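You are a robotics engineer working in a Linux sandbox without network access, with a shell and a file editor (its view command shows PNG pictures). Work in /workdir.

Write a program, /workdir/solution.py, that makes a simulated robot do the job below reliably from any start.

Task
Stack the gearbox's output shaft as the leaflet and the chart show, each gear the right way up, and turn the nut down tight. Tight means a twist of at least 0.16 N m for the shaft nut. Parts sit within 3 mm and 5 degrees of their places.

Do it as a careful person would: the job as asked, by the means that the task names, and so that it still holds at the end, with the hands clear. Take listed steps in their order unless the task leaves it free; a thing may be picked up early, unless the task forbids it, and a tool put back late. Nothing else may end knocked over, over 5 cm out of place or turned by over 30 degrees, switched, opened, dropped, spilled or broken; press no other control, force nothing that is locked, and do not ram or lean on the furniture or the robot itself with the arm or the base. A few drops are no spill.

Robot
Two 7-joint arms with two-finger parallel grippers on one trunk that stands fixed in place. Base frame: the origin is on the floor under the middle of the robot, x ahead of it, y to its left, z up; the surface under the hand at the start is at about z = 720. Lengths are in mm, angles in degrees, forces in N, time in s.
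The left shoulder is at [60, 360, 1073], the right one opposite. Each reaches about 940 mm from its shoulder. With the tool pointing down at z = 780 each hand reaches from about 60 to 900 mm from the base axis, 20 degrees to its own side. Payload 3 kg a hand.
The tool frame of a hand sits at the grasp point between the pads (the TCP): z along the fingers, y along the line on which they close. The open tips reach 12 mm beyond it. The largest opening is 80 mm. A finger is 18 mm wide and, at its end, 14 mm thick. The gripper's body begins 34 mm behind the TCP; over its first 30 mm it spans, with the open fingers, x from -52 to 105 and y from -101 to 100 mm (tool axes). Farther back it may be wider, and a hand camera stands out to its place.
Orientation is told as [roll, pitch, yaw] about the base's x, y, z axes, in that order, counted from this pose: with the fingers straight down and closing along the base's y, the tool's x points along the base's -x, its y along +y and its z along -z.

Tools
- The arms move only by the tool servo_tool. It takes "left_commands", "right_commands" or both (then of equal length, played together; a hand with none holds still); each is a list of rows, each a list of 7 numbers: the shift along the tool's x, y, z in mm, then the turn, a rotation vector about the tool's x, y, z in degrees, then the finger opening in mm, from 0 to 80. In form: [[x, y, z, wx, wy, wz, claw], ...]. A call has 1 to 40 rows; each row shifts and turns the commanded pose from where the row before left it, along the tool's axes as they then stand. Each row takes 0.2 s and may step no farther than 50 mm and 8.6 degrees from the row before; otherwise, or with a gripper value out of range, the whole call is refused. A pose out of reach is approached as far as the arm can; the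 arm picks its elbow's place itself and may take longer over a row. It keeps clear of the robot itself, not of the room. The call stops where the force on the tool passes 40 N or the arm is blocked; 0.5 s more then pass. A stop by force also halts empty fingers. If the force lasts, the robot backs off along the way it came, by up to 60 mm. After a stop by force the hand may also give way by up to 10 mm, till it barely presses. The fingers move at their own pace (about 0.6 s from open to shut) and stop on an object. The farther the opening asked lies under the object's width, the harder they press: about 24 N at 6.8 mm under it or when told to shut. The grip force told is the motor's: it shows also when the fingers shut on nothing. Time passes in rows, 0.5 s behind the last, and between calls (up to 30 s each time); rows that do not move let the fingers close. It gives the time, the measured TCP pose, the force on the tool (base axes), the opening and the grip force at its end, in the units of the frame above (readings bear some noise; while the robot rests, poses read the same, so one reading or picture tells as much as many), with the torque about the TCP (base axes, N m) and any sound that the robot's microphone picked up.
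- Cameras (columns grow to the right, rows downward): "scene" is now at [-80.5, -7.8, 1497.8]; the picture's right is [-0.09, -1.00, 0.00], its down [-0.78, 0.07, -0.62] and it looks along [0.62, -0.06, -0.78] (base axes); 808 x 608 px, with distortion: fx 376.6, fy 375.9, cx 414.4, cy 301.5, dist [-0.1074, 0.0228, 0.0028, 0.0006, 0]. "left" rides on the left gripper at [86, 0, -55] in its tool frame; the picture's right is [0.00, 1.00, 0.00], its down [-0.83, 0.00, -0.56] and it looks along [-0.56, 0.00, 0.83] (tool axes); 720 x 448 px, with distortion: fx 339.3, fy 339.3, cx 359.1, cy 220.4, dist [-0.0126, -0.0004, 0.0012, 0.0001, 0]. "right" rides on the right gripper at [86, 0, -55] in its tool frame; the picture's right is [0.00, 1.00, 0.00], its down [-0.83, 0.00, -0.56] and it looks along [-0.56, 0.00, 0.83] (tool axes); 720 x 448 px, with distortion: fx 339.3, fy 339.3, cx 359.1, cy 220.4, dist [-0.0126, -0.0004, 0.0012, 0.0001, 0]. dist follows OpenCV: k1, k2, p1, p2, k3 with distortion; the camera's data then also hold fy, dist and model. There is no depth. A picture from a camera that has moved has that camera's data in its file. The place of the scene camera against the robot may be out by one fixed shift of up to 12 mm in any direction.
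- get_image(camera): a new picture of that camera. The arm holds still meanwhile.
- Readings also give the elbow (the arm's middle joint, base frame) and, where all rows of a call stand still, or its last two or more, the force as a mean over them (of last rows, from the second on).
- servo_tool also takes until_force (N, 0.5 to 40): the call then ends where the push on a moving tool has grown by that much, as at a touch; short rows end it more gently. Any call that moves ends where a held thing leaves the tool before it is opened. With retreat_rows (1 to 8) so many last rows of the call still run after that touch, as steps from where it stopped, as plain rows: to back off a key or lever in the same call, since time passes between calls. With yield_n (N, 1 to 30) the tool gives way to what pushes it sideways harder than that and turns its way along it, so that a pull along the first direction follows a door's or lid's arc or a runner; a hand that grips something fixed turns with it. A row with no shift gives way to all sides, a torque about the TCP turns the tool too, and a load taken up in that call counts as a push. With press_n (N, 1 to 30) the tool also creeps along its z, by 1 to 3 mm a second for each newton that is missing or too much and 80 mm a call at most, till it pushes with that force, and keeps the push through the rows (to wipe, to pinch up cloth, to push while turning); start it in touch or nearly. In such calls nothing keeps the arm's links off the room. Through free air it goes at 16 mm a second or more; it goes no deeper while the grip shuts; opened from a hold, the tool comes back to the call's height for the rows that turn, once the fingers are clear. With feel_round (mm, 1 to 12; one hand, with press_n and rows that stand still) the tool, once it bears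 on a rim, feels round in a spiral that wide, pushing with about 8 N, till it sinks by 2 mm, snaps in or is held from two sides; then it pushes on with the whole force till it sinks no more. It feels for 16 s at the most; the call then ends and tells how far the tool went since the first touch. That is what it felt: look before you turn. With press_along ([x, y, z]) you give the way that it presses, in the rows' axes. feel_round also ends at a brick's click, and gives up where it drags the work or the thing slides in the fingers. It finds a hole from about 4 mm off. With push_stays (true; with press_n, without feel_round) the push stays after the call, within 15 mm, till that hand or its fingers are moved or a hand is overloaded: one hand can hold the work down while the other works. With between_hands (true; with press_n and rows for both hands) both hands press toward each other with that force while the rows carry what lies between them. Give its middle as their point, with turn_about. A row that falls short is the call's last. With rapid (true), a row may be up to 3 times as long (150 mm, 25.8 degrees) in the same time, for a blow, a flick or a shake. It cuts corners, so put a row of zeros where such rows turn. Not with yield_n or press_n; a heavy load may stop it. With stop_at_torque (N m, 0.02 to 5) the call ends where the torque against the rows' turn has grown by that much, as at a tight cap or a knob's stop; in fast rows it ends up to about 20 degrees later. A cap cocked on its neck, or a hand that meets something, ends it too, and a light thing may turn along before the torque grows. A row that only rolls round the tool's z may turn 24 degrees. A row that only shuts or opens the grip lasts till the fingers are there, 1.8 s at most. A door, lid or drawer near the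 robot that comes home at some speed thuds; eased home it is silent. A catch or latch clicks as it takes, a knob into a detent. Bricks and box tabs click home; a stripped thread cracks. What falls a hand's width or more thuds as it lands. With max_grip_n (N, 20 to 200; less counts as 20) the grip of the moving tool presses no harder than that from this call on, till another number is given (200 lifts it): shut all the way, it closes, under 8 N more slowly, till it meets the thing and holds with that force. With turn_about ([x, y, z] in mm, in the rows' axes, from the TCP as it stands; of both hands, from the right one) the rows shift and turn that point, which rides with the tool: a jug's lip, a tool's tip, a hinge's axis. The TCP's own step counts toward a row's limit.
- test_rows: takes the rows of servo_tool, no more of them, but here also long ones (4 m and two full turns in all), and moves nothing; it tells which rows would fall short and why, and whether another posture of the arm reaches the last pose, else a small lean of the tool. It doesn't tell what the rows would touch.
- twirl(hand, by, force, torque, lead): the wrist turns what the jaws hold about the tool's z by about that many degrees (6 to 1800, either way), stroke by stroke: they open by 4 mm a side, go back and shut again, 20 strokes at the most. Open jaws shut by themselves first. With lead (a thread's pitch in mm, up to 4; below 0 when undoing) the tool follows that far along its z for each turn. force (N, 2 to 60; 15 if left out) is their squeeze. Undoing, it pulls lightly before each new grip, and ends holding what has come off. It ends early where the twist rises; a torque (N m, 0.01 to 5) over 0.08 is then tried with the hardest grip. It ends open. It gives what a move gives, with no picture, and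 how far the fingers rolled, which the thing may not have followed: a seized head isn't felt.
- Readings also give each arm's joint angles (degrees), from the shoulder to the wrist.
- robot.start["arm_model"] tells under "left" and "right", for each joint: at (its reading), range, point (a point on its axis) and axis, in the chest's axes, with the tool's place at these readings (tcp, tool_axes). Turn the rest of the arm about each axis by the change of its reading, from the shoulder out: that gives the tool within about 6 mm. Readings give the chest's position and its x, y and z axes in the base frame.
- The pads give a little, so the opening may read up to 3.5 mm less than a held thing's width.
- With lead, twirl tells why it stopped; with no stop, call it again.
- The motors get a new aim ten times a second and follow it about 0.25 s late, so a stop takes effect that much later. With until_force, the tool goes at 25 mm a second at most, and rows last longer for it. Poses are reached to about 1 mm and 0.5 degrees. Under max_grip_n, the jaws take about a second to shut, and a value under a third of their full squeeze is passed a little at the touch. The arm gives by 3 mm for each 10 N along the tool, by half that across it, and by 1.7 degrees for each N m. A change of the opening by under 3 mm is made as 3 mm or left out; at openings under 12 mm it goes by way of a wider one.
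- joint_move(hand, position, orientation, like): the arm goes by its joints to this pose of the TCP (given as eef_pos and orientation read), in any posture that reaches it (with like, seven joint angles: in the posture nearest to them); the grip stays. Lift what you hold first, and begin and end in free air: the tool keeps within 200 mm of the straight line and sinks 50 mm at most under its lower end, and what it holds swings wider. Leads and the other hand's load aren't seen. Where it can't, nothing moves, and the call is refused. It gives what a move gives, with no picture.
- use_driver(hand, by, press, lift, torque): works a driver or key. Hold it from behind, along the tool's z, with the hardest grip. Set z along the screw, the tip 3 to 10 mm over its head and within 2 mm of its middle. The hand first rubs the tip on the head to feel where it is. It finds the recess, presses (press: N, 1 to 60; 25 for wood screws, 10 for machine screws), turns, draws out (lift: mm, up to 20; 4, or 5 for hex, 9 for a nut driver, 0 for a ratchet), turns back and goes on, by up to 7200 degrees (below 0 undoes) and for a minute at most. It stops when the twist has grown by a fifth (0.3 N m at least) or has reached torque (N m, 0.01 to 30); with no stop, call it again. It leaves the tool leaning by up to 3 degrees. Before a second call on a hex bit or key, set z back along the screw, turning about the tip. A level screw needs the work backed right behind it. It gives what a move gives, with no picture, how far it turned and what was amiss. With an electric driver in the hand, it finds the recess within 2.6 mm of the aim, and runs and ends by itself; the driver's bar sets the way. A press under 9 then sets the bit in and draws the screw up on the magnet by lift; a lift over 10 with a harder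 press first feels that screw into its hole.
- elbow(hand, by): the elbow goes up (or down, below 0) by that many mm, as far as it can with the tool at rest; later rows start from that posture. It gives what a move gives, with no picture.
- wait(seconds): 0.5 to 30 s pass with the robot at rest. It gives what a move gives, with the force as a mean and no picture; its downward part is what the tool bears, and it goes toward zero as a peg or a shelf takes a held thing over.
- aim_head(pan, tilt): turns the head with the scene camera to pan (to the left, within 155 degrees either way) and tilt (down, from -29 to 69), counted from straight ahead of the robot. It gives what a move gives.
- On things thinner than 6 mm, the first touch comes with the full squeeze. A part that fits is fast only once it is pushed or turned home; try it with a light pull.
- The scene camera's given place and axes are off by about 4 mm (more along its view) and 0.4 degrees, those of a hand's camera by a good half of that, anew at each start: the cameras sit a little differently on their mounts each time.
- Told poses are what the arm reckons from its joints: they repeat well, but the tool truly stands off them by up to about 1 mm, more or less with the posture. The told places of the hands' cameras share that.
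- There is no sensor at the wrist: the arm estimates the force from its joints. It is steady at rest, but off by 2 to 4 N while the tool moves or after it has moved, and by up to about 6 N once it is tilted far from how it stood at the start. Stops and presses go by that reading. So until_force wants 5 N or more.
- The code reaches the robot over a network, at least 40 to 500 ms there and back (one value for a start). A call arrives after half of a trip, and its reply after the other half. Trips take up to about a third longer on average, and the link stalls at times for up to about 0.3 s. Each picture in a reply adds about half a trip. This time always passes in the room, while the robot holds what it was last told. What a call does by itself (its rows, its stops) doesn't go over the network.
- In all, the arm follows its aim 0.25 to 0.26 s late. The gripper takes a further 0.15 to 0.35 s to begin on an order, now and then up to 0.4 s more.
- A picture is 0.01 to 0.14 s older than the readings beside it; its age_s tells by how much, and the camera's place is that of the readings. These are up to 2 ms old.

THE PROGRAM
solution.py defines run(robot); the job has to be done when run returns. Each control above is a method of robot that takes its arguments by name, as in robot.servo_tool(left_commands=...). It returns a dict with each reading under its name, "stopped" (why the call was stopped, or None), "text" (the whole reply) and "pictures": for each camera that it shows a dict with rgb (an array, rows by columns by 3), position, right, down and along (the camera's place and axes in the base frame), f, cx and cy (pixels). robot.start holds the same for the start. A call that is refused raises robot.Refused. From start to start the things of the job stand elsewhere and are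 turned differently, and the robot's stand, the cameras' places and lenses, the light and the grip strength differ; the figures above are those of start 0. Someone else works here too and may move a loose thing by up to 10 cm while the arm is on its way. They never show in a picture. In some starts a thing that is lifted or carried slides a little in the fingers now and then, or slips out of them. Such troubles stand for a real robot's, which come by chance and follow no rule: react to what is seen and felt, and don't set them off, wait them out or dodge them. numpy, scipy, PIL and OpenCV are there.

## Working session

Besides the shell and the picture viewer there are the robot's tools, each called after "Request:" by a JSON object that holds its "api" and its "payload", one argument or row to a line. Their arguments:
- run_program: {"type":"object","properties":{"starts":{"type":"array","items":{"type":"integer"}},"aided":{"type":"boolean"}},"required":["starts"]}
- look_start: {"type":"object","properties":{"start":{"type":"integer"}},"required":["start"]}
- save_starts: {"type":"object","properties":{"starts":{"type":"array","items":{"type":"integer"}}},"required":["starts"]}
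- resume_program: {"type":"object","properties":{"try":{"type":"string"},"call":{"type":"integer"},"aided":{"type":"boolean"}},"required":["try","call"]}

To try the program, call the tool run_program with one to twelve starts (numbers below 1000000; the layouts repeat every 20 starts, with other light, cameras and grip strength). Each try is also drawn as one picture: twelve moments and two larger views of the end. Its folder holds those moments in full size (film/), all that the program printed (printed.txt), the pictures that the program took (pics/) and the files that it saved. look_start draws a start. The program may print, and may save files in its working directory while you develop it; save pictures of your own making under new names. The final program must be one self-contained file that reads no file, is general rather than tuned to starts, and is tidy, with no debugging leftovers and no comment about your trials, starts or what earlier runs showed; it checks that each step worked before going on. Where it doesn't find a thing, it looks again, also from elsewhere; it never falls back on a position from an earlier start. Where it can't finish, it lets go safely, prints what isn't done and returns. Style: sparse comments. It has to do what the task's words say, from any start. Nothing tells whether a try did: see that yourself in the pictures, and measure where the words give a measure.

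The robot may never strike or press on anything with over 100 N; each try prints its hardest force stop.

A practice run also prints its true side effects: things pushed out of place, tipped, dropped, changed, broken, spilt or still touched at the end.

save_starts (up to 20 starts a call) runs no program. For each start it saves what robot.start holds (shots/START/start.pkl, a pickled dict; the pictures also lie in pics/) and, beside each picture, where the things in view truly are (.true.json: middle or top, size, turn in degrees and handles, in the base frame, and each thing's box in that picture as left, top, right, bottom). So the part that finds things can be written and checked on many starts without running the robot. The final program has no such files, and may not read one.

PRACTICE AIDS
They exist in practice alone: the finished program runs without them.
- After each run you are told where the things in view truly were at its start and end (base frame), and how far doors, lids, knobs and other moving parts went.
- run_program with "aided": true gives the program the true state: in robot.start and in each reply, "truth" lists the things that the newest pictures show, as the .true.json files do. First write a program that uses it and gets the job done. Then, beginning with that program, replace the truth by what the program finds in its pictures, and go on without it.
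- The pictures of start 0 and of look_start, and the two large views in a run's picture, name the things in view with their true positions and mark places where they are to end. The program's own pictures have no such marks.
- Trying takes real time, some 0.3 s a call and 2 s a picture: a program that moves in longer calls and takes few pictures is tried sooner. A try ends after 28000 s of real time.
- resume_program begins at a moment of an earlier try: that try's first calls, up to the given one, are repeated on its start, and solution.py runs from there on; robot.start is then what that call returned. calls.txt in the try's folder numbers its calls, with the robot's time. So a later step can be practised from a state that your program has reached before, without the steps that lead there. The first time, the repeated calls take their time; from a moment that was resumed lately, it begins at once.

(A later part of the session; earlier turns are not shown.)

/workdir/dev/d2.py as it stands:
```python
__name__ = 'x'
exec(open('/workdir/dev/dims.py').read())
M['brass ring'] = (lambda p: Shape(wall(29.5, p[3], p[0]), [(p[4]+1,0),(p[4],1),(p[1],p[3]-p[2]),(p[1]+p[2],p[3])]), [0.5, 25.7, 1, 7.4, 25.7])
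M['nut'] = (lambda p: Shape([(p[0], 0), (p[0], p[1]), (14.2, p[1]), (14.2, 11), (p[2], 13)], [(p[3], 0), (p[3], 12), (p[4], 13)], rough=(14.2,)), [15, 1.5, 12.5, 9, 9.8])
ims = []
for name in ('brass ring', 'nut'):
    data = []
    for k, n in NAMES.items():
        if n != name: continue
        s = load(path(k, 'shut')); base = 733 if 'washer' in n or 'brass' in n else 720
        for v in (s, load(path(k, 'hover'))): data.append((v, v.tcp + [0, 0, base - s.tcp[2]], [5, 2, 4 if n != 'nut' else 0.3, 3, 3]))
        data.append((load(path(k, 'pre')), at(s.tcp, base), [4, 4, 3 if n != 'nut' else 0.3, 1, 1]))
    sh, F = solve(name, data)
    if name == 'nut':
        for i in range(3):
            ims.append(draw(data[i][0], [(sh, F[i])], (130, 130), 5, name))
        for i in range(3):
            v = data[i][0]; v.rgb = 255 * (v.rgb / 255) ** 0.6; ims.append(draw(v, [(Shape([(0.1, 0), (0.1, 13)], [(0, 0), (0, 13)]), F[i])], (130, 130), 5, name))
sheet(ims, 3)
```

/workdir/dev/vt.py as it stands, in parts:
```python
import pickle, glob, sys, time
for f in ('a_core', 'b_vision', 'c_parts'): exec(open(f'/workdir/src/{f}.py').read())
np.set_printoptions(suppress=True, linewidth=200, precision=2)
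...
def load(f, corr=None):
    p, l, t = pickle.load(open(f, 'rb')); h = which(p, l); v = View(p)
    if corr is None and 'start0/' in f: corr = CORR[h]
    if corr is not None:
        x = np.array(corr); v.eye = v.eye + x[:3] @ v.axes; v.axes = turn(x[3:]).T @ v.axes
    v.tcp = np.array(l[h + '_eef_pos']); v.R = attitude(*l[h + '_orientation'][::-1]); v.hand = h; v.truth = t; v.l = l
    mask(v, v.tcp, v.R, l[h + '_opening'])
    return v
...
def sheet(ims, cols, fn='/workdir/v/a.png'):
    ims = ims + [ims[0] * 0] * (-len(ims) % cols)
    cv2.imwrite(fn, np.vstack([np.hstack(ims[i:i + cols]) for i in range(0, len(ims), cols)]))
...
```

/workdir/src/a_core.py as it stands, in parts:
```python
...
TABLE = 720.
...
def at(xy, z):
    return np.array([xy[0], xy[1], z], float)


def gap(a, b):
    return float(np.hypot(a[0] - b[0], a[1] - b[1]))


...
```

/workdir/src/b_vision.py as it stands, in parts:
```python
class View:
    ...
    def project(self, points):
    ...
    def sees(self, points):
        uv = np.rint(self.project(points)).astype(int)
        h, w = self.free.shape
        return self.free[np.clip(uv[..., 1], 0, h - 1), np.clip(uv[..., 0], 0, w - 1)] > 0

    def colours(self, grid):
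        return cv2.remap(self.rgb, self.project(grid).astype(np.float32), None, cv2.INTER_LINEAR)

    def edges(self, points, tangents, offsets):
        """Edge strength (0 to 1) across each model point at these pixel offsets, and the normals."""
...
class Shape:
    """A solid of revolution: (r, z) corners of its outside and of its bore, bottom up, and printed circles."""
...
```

View /workdir/v/a.png

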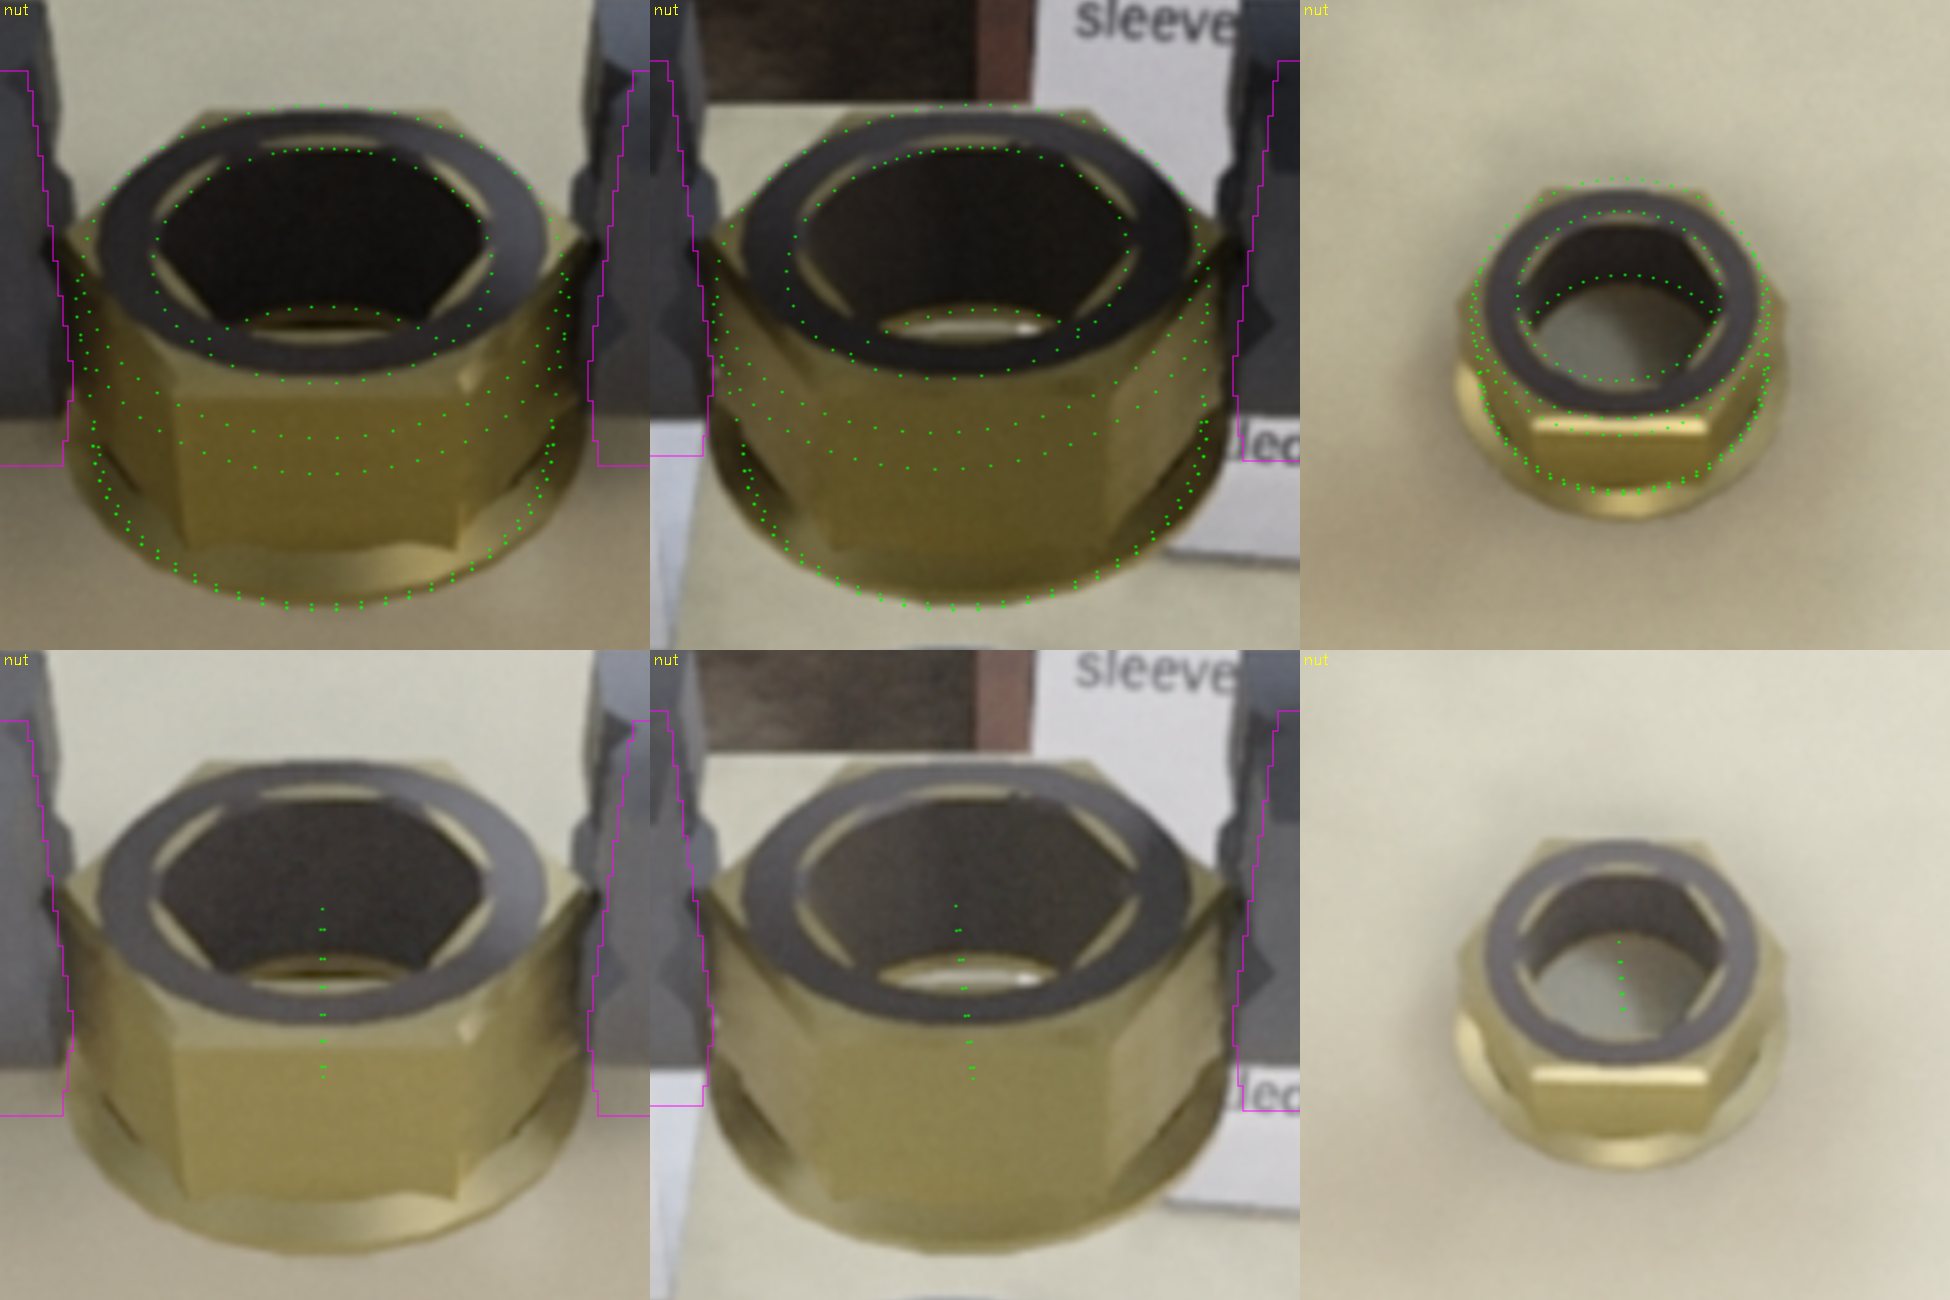

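```bash
cd /workdir; python3 - <<'EOF'
s=open('dev/d2.py').read()
import re
s=re.sub(r"M\['nut'\].*", "M['nut'] = (lambda p: Shape([(p[0], 0), (14, 2.5), (14, 13)], [(p[1], 0), (p[1], p[4]), (p[1], 13)], [(p[2], 13), (p[3], 13)], rough=(14,)), [16.5, 8.5, 12.7, 9.6, 1.5])", s)
s=s.replace("4 if n != 'nut' else 0.3, 3, 3","4 if n != 'nut' else 0.3, 0.3, 0.3").replace("0.3, 1, 1]","0.3, .3, .3]")
open('dev/d2.py','w').write(s)
EOF
python3 dev/d2.py; python3 -c "
import cv2; a=cv2.imread('/workdir/v/a.png'); cv2.imwrite('/workdir/v/a.png',cv2.resize(a[:650],None,fx=.6,fy=.6,interpolation=cv2.INTER_AREA))"
```

```text
brass ring      [ 0.53 25.26  1.12  7.22 25.4 ]  |  [-0.28  0.11  2.13] [ 0.05 -0.14  1.96] [ 0.38 -1.65  1.69] [ 0.21 -0.79  2.13] [ 0.82 -0.25  1.35] [-0.5 -2.6  1.9] 0.52
nut             [16.66  9.07 12.94 10.1   1.92]  |  [ 1.07 -0.27  0.3 ] [ 1.04  0.35 -0.2 ] [ 0.66  3.   -0.23] 0.45
```

View /workdir/v/a.png

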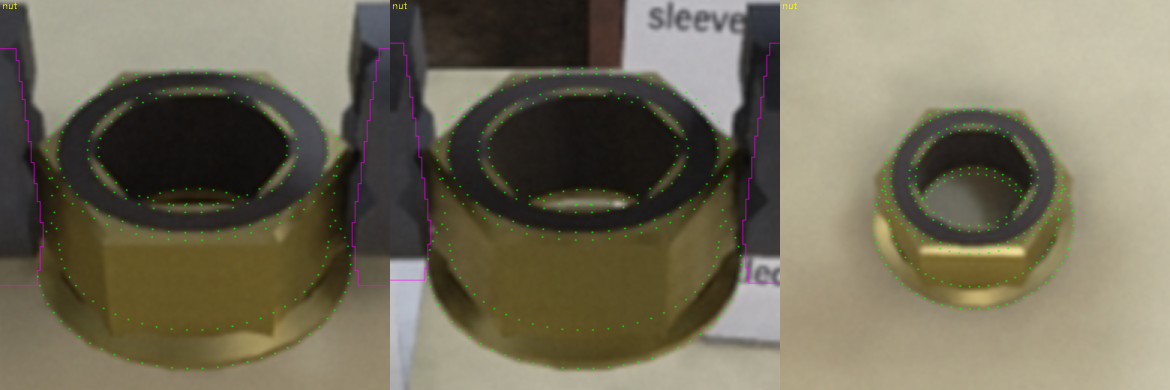

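```bash
cd /workdir; cat > src/c_parts.py <<'EOF'


def wall(r, height, chamfer=0.5):
    """A cylinder's side with chamfered ends."""
    return [(r - chamfer, 0), (r, abs(chamfer)), (r, height - abs(chamfer)), (r - chamfer, height)]


def bore(r, height, chamfer=1.):
    return wall(r + 0.3, height, -chamfer)


def gear(steps, boss, hole, height, marks=()):
    outer = [*steps, (boss, steps[-1][1]), (boss, height - 0.5), (boss - 0.5, height)]
    return Shape(outer, bore(hole, height, 0.85), marks, rough=[r for r, _ in steps if r > boss])


# width: between the pads; grip: TCP height over the part's foot; rest: height of its foot over the table
Part = namedtuple('Part', 'shape width grip rest')
PARTS = {
    'large bearing': Part(Shape(wall(31, 16), bore(15, 16), [(19.55, 16), (26.9, 16)]), 62, 15, 0),
    'thrust washer': Part(Shape(wall(26, 4), bore(15, 4, 0.8)), 52, 7, 13),
    'needle bearing': Part(Shape(wall(18, 29), bore(15, 29)), 36, 26, 0),
    'first gear': Part(gear([(40, 0), (40, 18), (30, 18), (30, 21.7)], 25, 18, 29, [(18.3, 21.1)]), 50, 34, 0),
    'brass ring': Part(Shape(wall(29.5, 7.2), bore(25, 7.2, 1.1)), 59, 7.5, 13.4),
    'hub': Part(Shape([(27.8, 0.4), (27.5, 16)], bore(15, 16)), 56, 15, 0),
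    'sleeve': Part(Shape([(35, 0), (35, 6), (33, 6), (33, 14), (35, 14), (35, 20)],
                         [(29.3, 2), (28.3, 3), (28.3, 17), (29.3, 18), (31.5, 18), (31.5, 20)]), 70, 15, 0),
    'second gear': Part(gear([(25, 0), (25, 8), (30, 8), (30, 11), (36, 11), (36, 22.2)], 25, 18, 29), 50, 35, 0),
    'third gear': Part(gear([(32, 0), (32, 13)], 22, 13, 21), 44, 26.5, 0),
    'spacer': Part(Shape(wall(18, 12), bore(13, 12)), 36, 14.5, 0),
    'fourth gear': Part(gear([(27, 0), (27, 12)], 20, 13, 20), 40, 25.5, 0),
    'small bearing': Part(Shape(wall(25, 14), bore(11, 14), [(15.6, 14), (20.9, 14)]), 50, 14.5, 0),
    'nut washer': Part(Shape(wall(18, 3), bore(9.1, 3, 0.7)), 36, 11, 13),
    'nut': Part(Shape([(16.6, 0), (14, 2.5), (14, 13)], [(9.1, 0), (9.1, 1.9), (9.1, 13)],
                      [(12.9, 13), (10.1, 13)], rough=[14]), 27, 16, 0),
}
SHAFT = Shape([(15, 0), (15, 95), (13, 97.1), (13, 148.9), (11, 151), (11, 163), (9, 164.9), (9, 183.4), (7.8, 185.4)],
              [(0, 0), (0, 185.4)])
SHOULDER = TABLE + 28
TIP = SHOULDER + SHAFT.height

# The leaflet's order, with each part's seat over the shaft's shoulder.
STACK = [('large bearing', 0), ('thrust washer', 16), ('needle bearing', 20), ('first gear', 20), ('brass ring', 41.5),
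         ('hub', 49), ('sleeve', 46.5), ('brass ring', 65), ('needle bearing', 65), ('second gear', 65),
         ('thrust washer', 94), ('third gear', 98), ('spacer', 119), ('fourth gear', 131), ('small bearing', 151),
         ('nut washer', 165), ('nut', 168)]
EOF
cat > src/d_find.py <<'EOF'


def level_grid(centre, half, step, z):
    xs, ys = (c + np.arange(-h, h + 1e-6, step) for c, h in zip(centre, half))
    return np.stack([*np.meshgrid(xs, ys, indexing='ij'), np.full((len(xs), len(ys)), float(z))], -1)


def find_plate(view):
    """The middle of the red plate that bears the shaft."""
    grid = level_grid((540, 0), (260, 400), 2, TABLE + 8)
    r, g, b = view.colours(grid).transpose(2, 0, 1)
    red = ((r > 1.5 * g) & (b > 0.7 * g) & (r > 50)).astype(np.float32)
    cover = cv2.GaussianBlur(cv2.blur(red, (65, 51)), (0, 0), 2)
    return grid[np.unravel_index(cover.argmax(), cover.shape)][:2] if cover.max() > 0.15 else None


def round_spots(views, centre, half, count):
    """The places on the table that are most clearly ringed by edges."""
    step = 1.5
    grid = level_grid(centre, half, step, TABLE + 17)
    x, y = np.meshgrid(*[np.arange(-24, 25)] * 2)
    r = np.maximum(np.hypot(x, y), 1)
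    ring = ((r > 5) & (r < 24)) / r ** 3
    heat = np.zeros(grid.shape[:2], np.float32)
    for view in views:
        flat = cv2.remap(view.tone, view.project(grid).astype(np.float32), None, cv2.INTER_LINEAR)
        gx, gy = cv2.Sobel(flat, -1, 1, 0, scale=1 / 8), cv2.Sobel(flat, -1, 0, 1, scale=1 / 8)
        xx, yy, xy = (gx * gx).sum(2), (gy * gy).sum(2), (gx * gy).sum(2)
        share = view.sees(grid) / (xx + yy + 100)
        votes = cv2.filter2D((xx - yy) * share, -1, ring * (x * x - y * y)) + cv2.filter2D(4 * xy * share, -1, ring * x * y)
        heat = np.maximum(heat, cv2.GaussianBlur(votes, (0, 0), 1.5))
    i, j = np.nonzero((heat == maximum_filter(heat, 33)) & (heat > 6))
    return [grid[i[k], j[k], :2] for k in np.argsort(-heat[i, j])[:count]]


def merit(found):
    return (found.score - 0.15) * np.sqrt(found.length)


def rate_spot(views, spot, names):
    """For each kind of part, how well it fits at this spot and where its middle would be."""
    rim = at(spot, TABLE + 17) + 35 * np.array([[np.cos(a), np.sin(a), 0] for a in np.arange(12) * np.pi / 6])
    views = sorted(views, key=lambda v: np.linalg.norm(v.eye - rim.mean(0)) - 400 * v.sees(rim).mean())[:2]
    views = views[:1] + [v for v in views[1:] if v.sees(rim).mean() > 0.7]
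    rated = {}
    for name in names:
        part = PARTS[name]
        fits = [fit(v, part.shape, at(spot, TABLE + part.rest), [9, 9], passes=1, pixels=2.5) for v in views]
        rated[name] = np.mean([merit(f) for f in fits]), max(fits, key=merit).foot[:2], np.mean([f.score for f in fits])
    return rated
EOF
sed -i "s/('a_core', 'b_vision', 'c_parts')/('a_core', 'b_vision', 'c_parts', 'd_find')/" dev/vt.py
cat > dev/v2.py <<'EOF'
exec(open('/workdir/dev/vt.py').read())
import json
TN = {'large ball bearing': 'large bearing', 'brass synchro ring': 'brass ring', 'synchro hub': 'hub', 'shift sleeve': 'sleeve', 'spacer ring': 'spacer', 'small ball bearing': 'small bearing'}
SS = np.load('/workdir/dev/shafts.npy')
for st in map(int, sys.argv[1:]):
    V = [load(f) for f in glob.glob(f'/workdir/runs/009_start{st}/sv_*.pkl')]
    T = json.load(open(f'/workdir/shots/{st}/pics/000_scene.true.json'))['things']
    t = time.time(); spots = round_spots(V, SS[st], (240, 640), 34); print(st, len(spots), time.time() - t)
    for s in spots:
        r = rate_spot(V, s, PARTS); o = sorted(r, key=lambda n: -r[n][0])
        k = min(T, key=lambda x: gap(x['centre'], s)); nm = TN.get(k['name'], k['name']) if gap(k['centre'], s) < 20 else '-'
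        print((s - SS[st]).round(), nm.ljust(15), round(gap(k['centre'], s)), '*' if nm != '-' and nm != o[0] else ' ', [(n[:9], round(float(r[n][0]), 1), round(float(r[n][2]), 2)) for n in o[:3]])
    print(time.time() - t)
EOF
python3 dev/v2.py 13 5
```

```text
13 34 0.404857873916626
[ 88. -12.] large bearing   4   [('large bea', 7.2, 0.37), ('thrust wa', 7.1, 0.42), ('brass rin', 6.5, 0.37)]
[-156. -252.] small bearing   2   [('small bea', 10.0, 0.51), ('thrust wa', 8.8, 0.5), ('spacer', 7.9, 0.51)]
[ -30. -286.] first gear      9   [('first gea', 6.0, 0.34), ('second ge', 5.2, 0.33), ('thrust wa', 5.2, 0.35)]
[ -66. -126.] fourth gear     2 * [('large bea', 4.1, 0.28), ('hub', 3.7, 0.32), ('spacer', 3.6, 0.31)]
[-63. 168.] third gear      3   [('third gea', 4.5, 0.32), ('sleeve', 4.1, 0.26), ('large bea', 3.4, 0.26)]
[-164.  -48.] sleeve          19 * [('brass rin', 3.3, 0.26), ('sleeve', 3.2, 0.24), ('large bea', 2.4, 0.23)]
[-148.  170.] hub             6 * [('thrust wa', 5.8, 0.38), ('hub', 4.6, 0.36), ('large bea', 2.8, 0.24)]
[-120.  268.] second gear     2 * [('needle be', 4.9, 0.36), ('first gea', 4.7, 0.3), ('second ge', 4.5, 0.31)]
[  69. -186.] thrust washer   3   [('thrust wa', 7.5, 0.44), ('hub', 4.3, 0.34), ('small bea', 4.0, 0.29)]
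[-146.   29.] spacer          6   [('spacer', 3.6, 0.31), ('nut washe', 2.4, 0.27), ('nut', 2.2, 0.26)]
[ 62. 228.] brass ring      2   [('brass rin', 6.5, 0.37), ('sleeve', 3.7, 0.25), ('large bea', 3.2, 0.25)]
[  66. -100.] nut washer      3   [('nut washe', 3.4, 0.31), ('spacer', 1.9, 0.23), ('fourth ge', 1.4, 0.21)]
[-28. 329.] needle bearing  0   [('needle be', 7.7, 0.48), ('spacer', 5.1, 0.37), ('thrust wa', 4.6, 0.33)]
[ -64. -415.] -               140   [('nut washe', 3.9, 0.34), ('spacer', 3.8, 0.32), ('nut', 3.4, 0.32)]
[122. 304.] brass ring      9   [('brass rin', 4.9, 0.32), ('small bea', 4.1, 0.29), ('thrust wa', 3.5, 0.29)]
[162. 386.] thrust washer   3   [('thrust wa', 6.1, 0.39), ('small bea', 3.6, 0.28), ('large bea', 3.0, 0.24)]
[168. 142.] needle bearing  6 * [('spacer', 5.8, 0.41), ('needle be', 5.4, 0.38), ('nut washe', 5.0, 0.38)]
[ 3. 48.] -               109   [('needle be', 0.4, 0.17), ('thrust wa', -0.0, 0.15), ('spacer', -0.1, 0.15)]
[ -4. -28.] -               96   [('spacer', 1.1, 0.2), ('brass rin', 0.9, 0.18), ('nut washe', 0.6, 0.18)]
[240. 436.] -               92   [('nut washe', 1.8, 0.23), ('fourth ge', 1.4, 0.21), ('third gea', 1.3, 0.2)]
[240. 216.] -               106   [('thrust wa', 0.9, 0.18), ('brass rin', 0.2, 0.16), ('nut washe', 0.1, 0.15)]
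[ 51. 640.] -               279   [('thrust wa', -0.5, 0.13), ('nut washe', -0.5, 0.12), ('spacer', -0.6, 0.13)]
[ 62. 288.] -               56   [('spacer', 1.0, 0.2), ('thrust wa', 0.9, 0.19), ('fourth ge', 0.5, 0.17)]
[ 240. -256.] -               183   [('needle be', 0.1, 0.15), ('sleeve', -0.3, 0.14), ('second ge', -0.5, 0.13)]
[240. 293.] -               119   [('nut washe', 0.2, 0.16), ('spacer', -0.0, 0.15), ('nut', -0.3, 0.13)]
[-2. 14.] -               97   [('thrust wa', 1.0, 0.19), ('brass rin', 0.5, 0.17), ('hub', 0.3, 0.16)]
[  40. -144.] -               48   [('spacer', 0.6, 0.17), ('thrust wa', 0.2, 0.16), ('nut washe', 0.2, 0.16)]
[240. 640.] -               267   [('nut washe', 0.9, 0.2), ('thrust wa', 0.6, 0.18), ('brass rin', -0.0, 0.15)]
[-240.  276.] -               118   [('thrust wa', -0.5, 0.12), ('brass rin', -0.9, 0.11), ('hub', -0.9, 0.1)]
[-240.  -80.] -               74   [('thrust wa', 0.5, 0.18), ('hub', 0.5, 0.18), ('nut washe', 0.0, 0.15)]
[240. 106.] -               86   [('nut washe', 1.3, 0.21), ('thrust wa', 1.2, 0.19), ('needle be', 0.8, 0.19)]
[132. 640.] -               257   [('needle be', 0.3, 0.16), ('brass rin', -0.1, 0.15), ('thrust wa', -0.1, 0.15)]
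[-240.   20.] -               99   [('thrust wa', 0.6, 0.18), ('second ge', 0.5, 0.17), ('needle be', 0.4, 0.18)]
[112. 366.] -               54   [('spacer', 0.7, 0.18), ('needle be', 0.3, 0.16), ('nut washe', 0.3, 0.16)]
7.251075983047485
5 34 0.3530087471008301
[-146. -334.] small bearing   3   [('small bea', 9.8, 0.49), ('fourth ge', 7.9, 0.46), ('third gea', 7.7, 0.44)]
[ 30. 494.] large bearing   7   [('large bea', 9.4, 0.44), ('brass rin', 8.7, 0.44), ('thrust wa', 8.5, 0.48)]
[ -28. -252.] first gear      4   [('first gea', 10.6, 0.48), ('second ge', 10.1, 0.5), ('thrust wa', 9.8, 0.53)]
[-48. -98.] fourth gear     4   [('fourth ge', 5.0, 0.35), ('large bea', 4.4, 0.29), ('hub', 3.8, 0.32)]
[-48. 254.] second gear     5 * [('first gea', 4.1, 0.28), ('needle be', 4.0, 0.32), ('second ge', 3.8, 0.28)]
[  45. -372.] sleeve          9   [('sleeve', 10.4, 0.43), ('brass rin', 7.3, 0.4), ('large bea', 6.3, 0.35)]
[-166.  194.] hub             8   [('hub', 5.3, 0.39), ('large bea', 3.9, 0.27), ('thrust wa', 3.5, 0.29)]
[  62. -110.] spacer          6   [('spacer', 5.3, 0.38), ('nut washe', 4.8, 0.38), ('fourth ge', 3.5, 0.29)]
[-68. 118.] third gear      5   [('third gea', 5.3, 0.35), ('nut washe', 3.7, 0.32), ('needle be', 3.6, 0.31)]
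[126. 128.] brass ring      4   [('brass rin', 7.1, 0.4), ('thrust wa', 4.7, 0.33), ('large bea', 4.5, 0.29)]
[ 162. -253.] thrust washer   2   [('thrust wa', 7.1, 0.42), ('small bea', 4.5, 0.31), ('hub', 3.6, 0.31)]
[-134.  328.] needle bearing  6   [('needle be', 7.7, 0.48), ('nut washe', 4.7, 0.37), ('spacer', 4.6, 0.35)]
[-132.  -58.] needle bearing  8   [('needle be', 5.6, 0.39), ('nut washe', 3.7, 0.33), ('spacer', 2.9, 0.28)]
[120. 318.] thrust washer   7   [('thrust wa', 7.3, 0.43), ('small bea', 3.9, 0.29), ('needle be', 3.9, 0.32)]
[-105. -409.] -               82   [('spacer', 4.5, 0.35), ('nut washe', 4.1, 0.34), ('nut', 3.6, 0.33)]
[132. 224.] brass ring      7   [('brass rin', 5.2, 0.33), ('large bea', 3.6, 0.26), ('small bea', 2.8, 0.25)]
[240. 138.] -               117   [('needle be', 3.9, 0.32), ('first gea', 3.5, 0.26), ('brass rin', 3.4, 0.26)]
[12. 46.] -               104   [('spacer', 0.3, 0.16), ('needle be', 0.2, 0.16), ('thrust wa', 0.2, 0.16)]
[ 154. -162.] nut washer      6   [('nut washe', 6.4, 0.45), ('spacer', 3.2, 0.29), ('nut', 2.6, 0.28)]
[  6. -28.] -               87   [('brass rin', 1.1, 0.19), ('spacer', 1.0, 0.19), ('needle be', 0.8, 0.18)]
[ 124. -134.] -               46   [('needle be', -0.1, 0.14), ('nut', -0.4, 0.13), ('spacer', -0.4, 0.13)]
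[228. 252.] -               107   [('nut washe', 2.1, 0.25), ('nut', 1.8, 0.24), ('thrust wa', 1.7, 0.21)]
[240. 428.] -               161   [('nut washe', 1.4, 0.21), ('fourth ge', 0.5, 0.17), ('brass rin', 0.4, 0.16)]
[240. 366.] -               125   [('spacer', 0.6, 0.18), ('nut', 0.6, 0.18), ('brass rin', 0.6, 0.17)]
[ 93. 182.] -               54   [('spacer', 0.8, 0.19), ('nut washe', 0.5, 0.17), ('needle be', 0.4, 0.17)]
[170. 636.] -               198   [('nut washe', 0.7, 0.18), ('spacer', -0.4, 0.13), ('nut', -0.4, 0.13)]
[ 94. 276.] -               50   [('spacer', 1.1, 0.2), ('nut washe', 0.9, 0.19), ('needle be', 0.4, 0.17)]
[ 129. -202.] -               46   [('spacer', 0.8, 0.18), ('needle be', 0.5, 0.17), ('nut washe', 0.5, 0.17)]
[124. 640.] -               174   [('brass rin', 0.0, 0.15), ('thrust wa', -0.5, 0.13), ('nut washe', -0.6, 0.12)]
[225. -49.] -               135   [('needle be', 1.3, 0.21), ('thrust wa', 1.2, 0.2), ('nut washe', 1.1, 0.2)]
[172. 256.] -               56   [('brass rin', 0.2, 0.16), ('second ge', -0.4, 0.14), ('sleeve', -0.5, 0.14)]
[88. 90.] -               52   [('nut', -1.8, 0.06), ('needle be', -2.0, 0.06), ('nut washe', -2.0, 0.06)]
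[ 51. 119.] -               73   [('brass rin', -1.8, 0.09), ('needle be', -2.0, 0.06), ('thrust wa', -2.3, 0.06)]
[ 213. -276.] -               56   [('brass rin', -0.3, 0.14), ('needle be', -0.7, 0.12), ('thrust wa', -1.0, 0.11)]
8.010157346725464
```

```bash
cd /workdir; cat > dev/v3.py <<'EOF'
exec(open('/workdir/dev/vt.py').read())
SS = np.load('/workdir/dev/shafts.npy')
ims=[]
for st,h in ((13,'left'),(13,'right'),(7,'left'),(1,'right'),(17,'left'),(19,'right')):
    v = load(f'/workdir/runs/009_start{st}/sv_{h}_270.pkl')
    g = level_grid(SS[st], (200, 450), 5, 720); tab = np.median(v.colours(g)[v.sees(g)], 0)
    L = np.log((cv2.GaussianBlur(v.rgb,(0,0),0.8) + 4) / (tab + 4)); a = L[..., 0] - L[..., 1]; b = L[..., 2] - L[..., 1]
    print(st, h, tab)
    c = lambda x, lo, hi: cv2.applyColorMap(np.clip((x - lo) / (hi - lo) * 255, 0, 255).astype(np.uint8), cv2.COLORMAP_TURBO)
    ims += [x[::-1, ::-1][60:420,40:680] for x in (v.rgb[:, :, ::-1].astype(np.uint8), c(a, -.6, .6), c(b, -.6, .6))]
sheet(ims, 3)
a=cv2.imread('/workdir/v/a.png'); cv2.imwrite('/workdir/v/a.png',cv2.resize(a,None,fx=.75,fy=.75,interpolation=cv2.INTER_AREA))
EOF
python3 dev/v3.py
```

```text
13 left [159.   172.1  167.36]
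13 right [176.5  170.63 149.07]
7 left [141.33 138.56 122.02]
1 right [161.62 147.86 118.9 ]
17 left [144.23 141.91 124.  ]
19 right [168.45 168.47 148.75]
```

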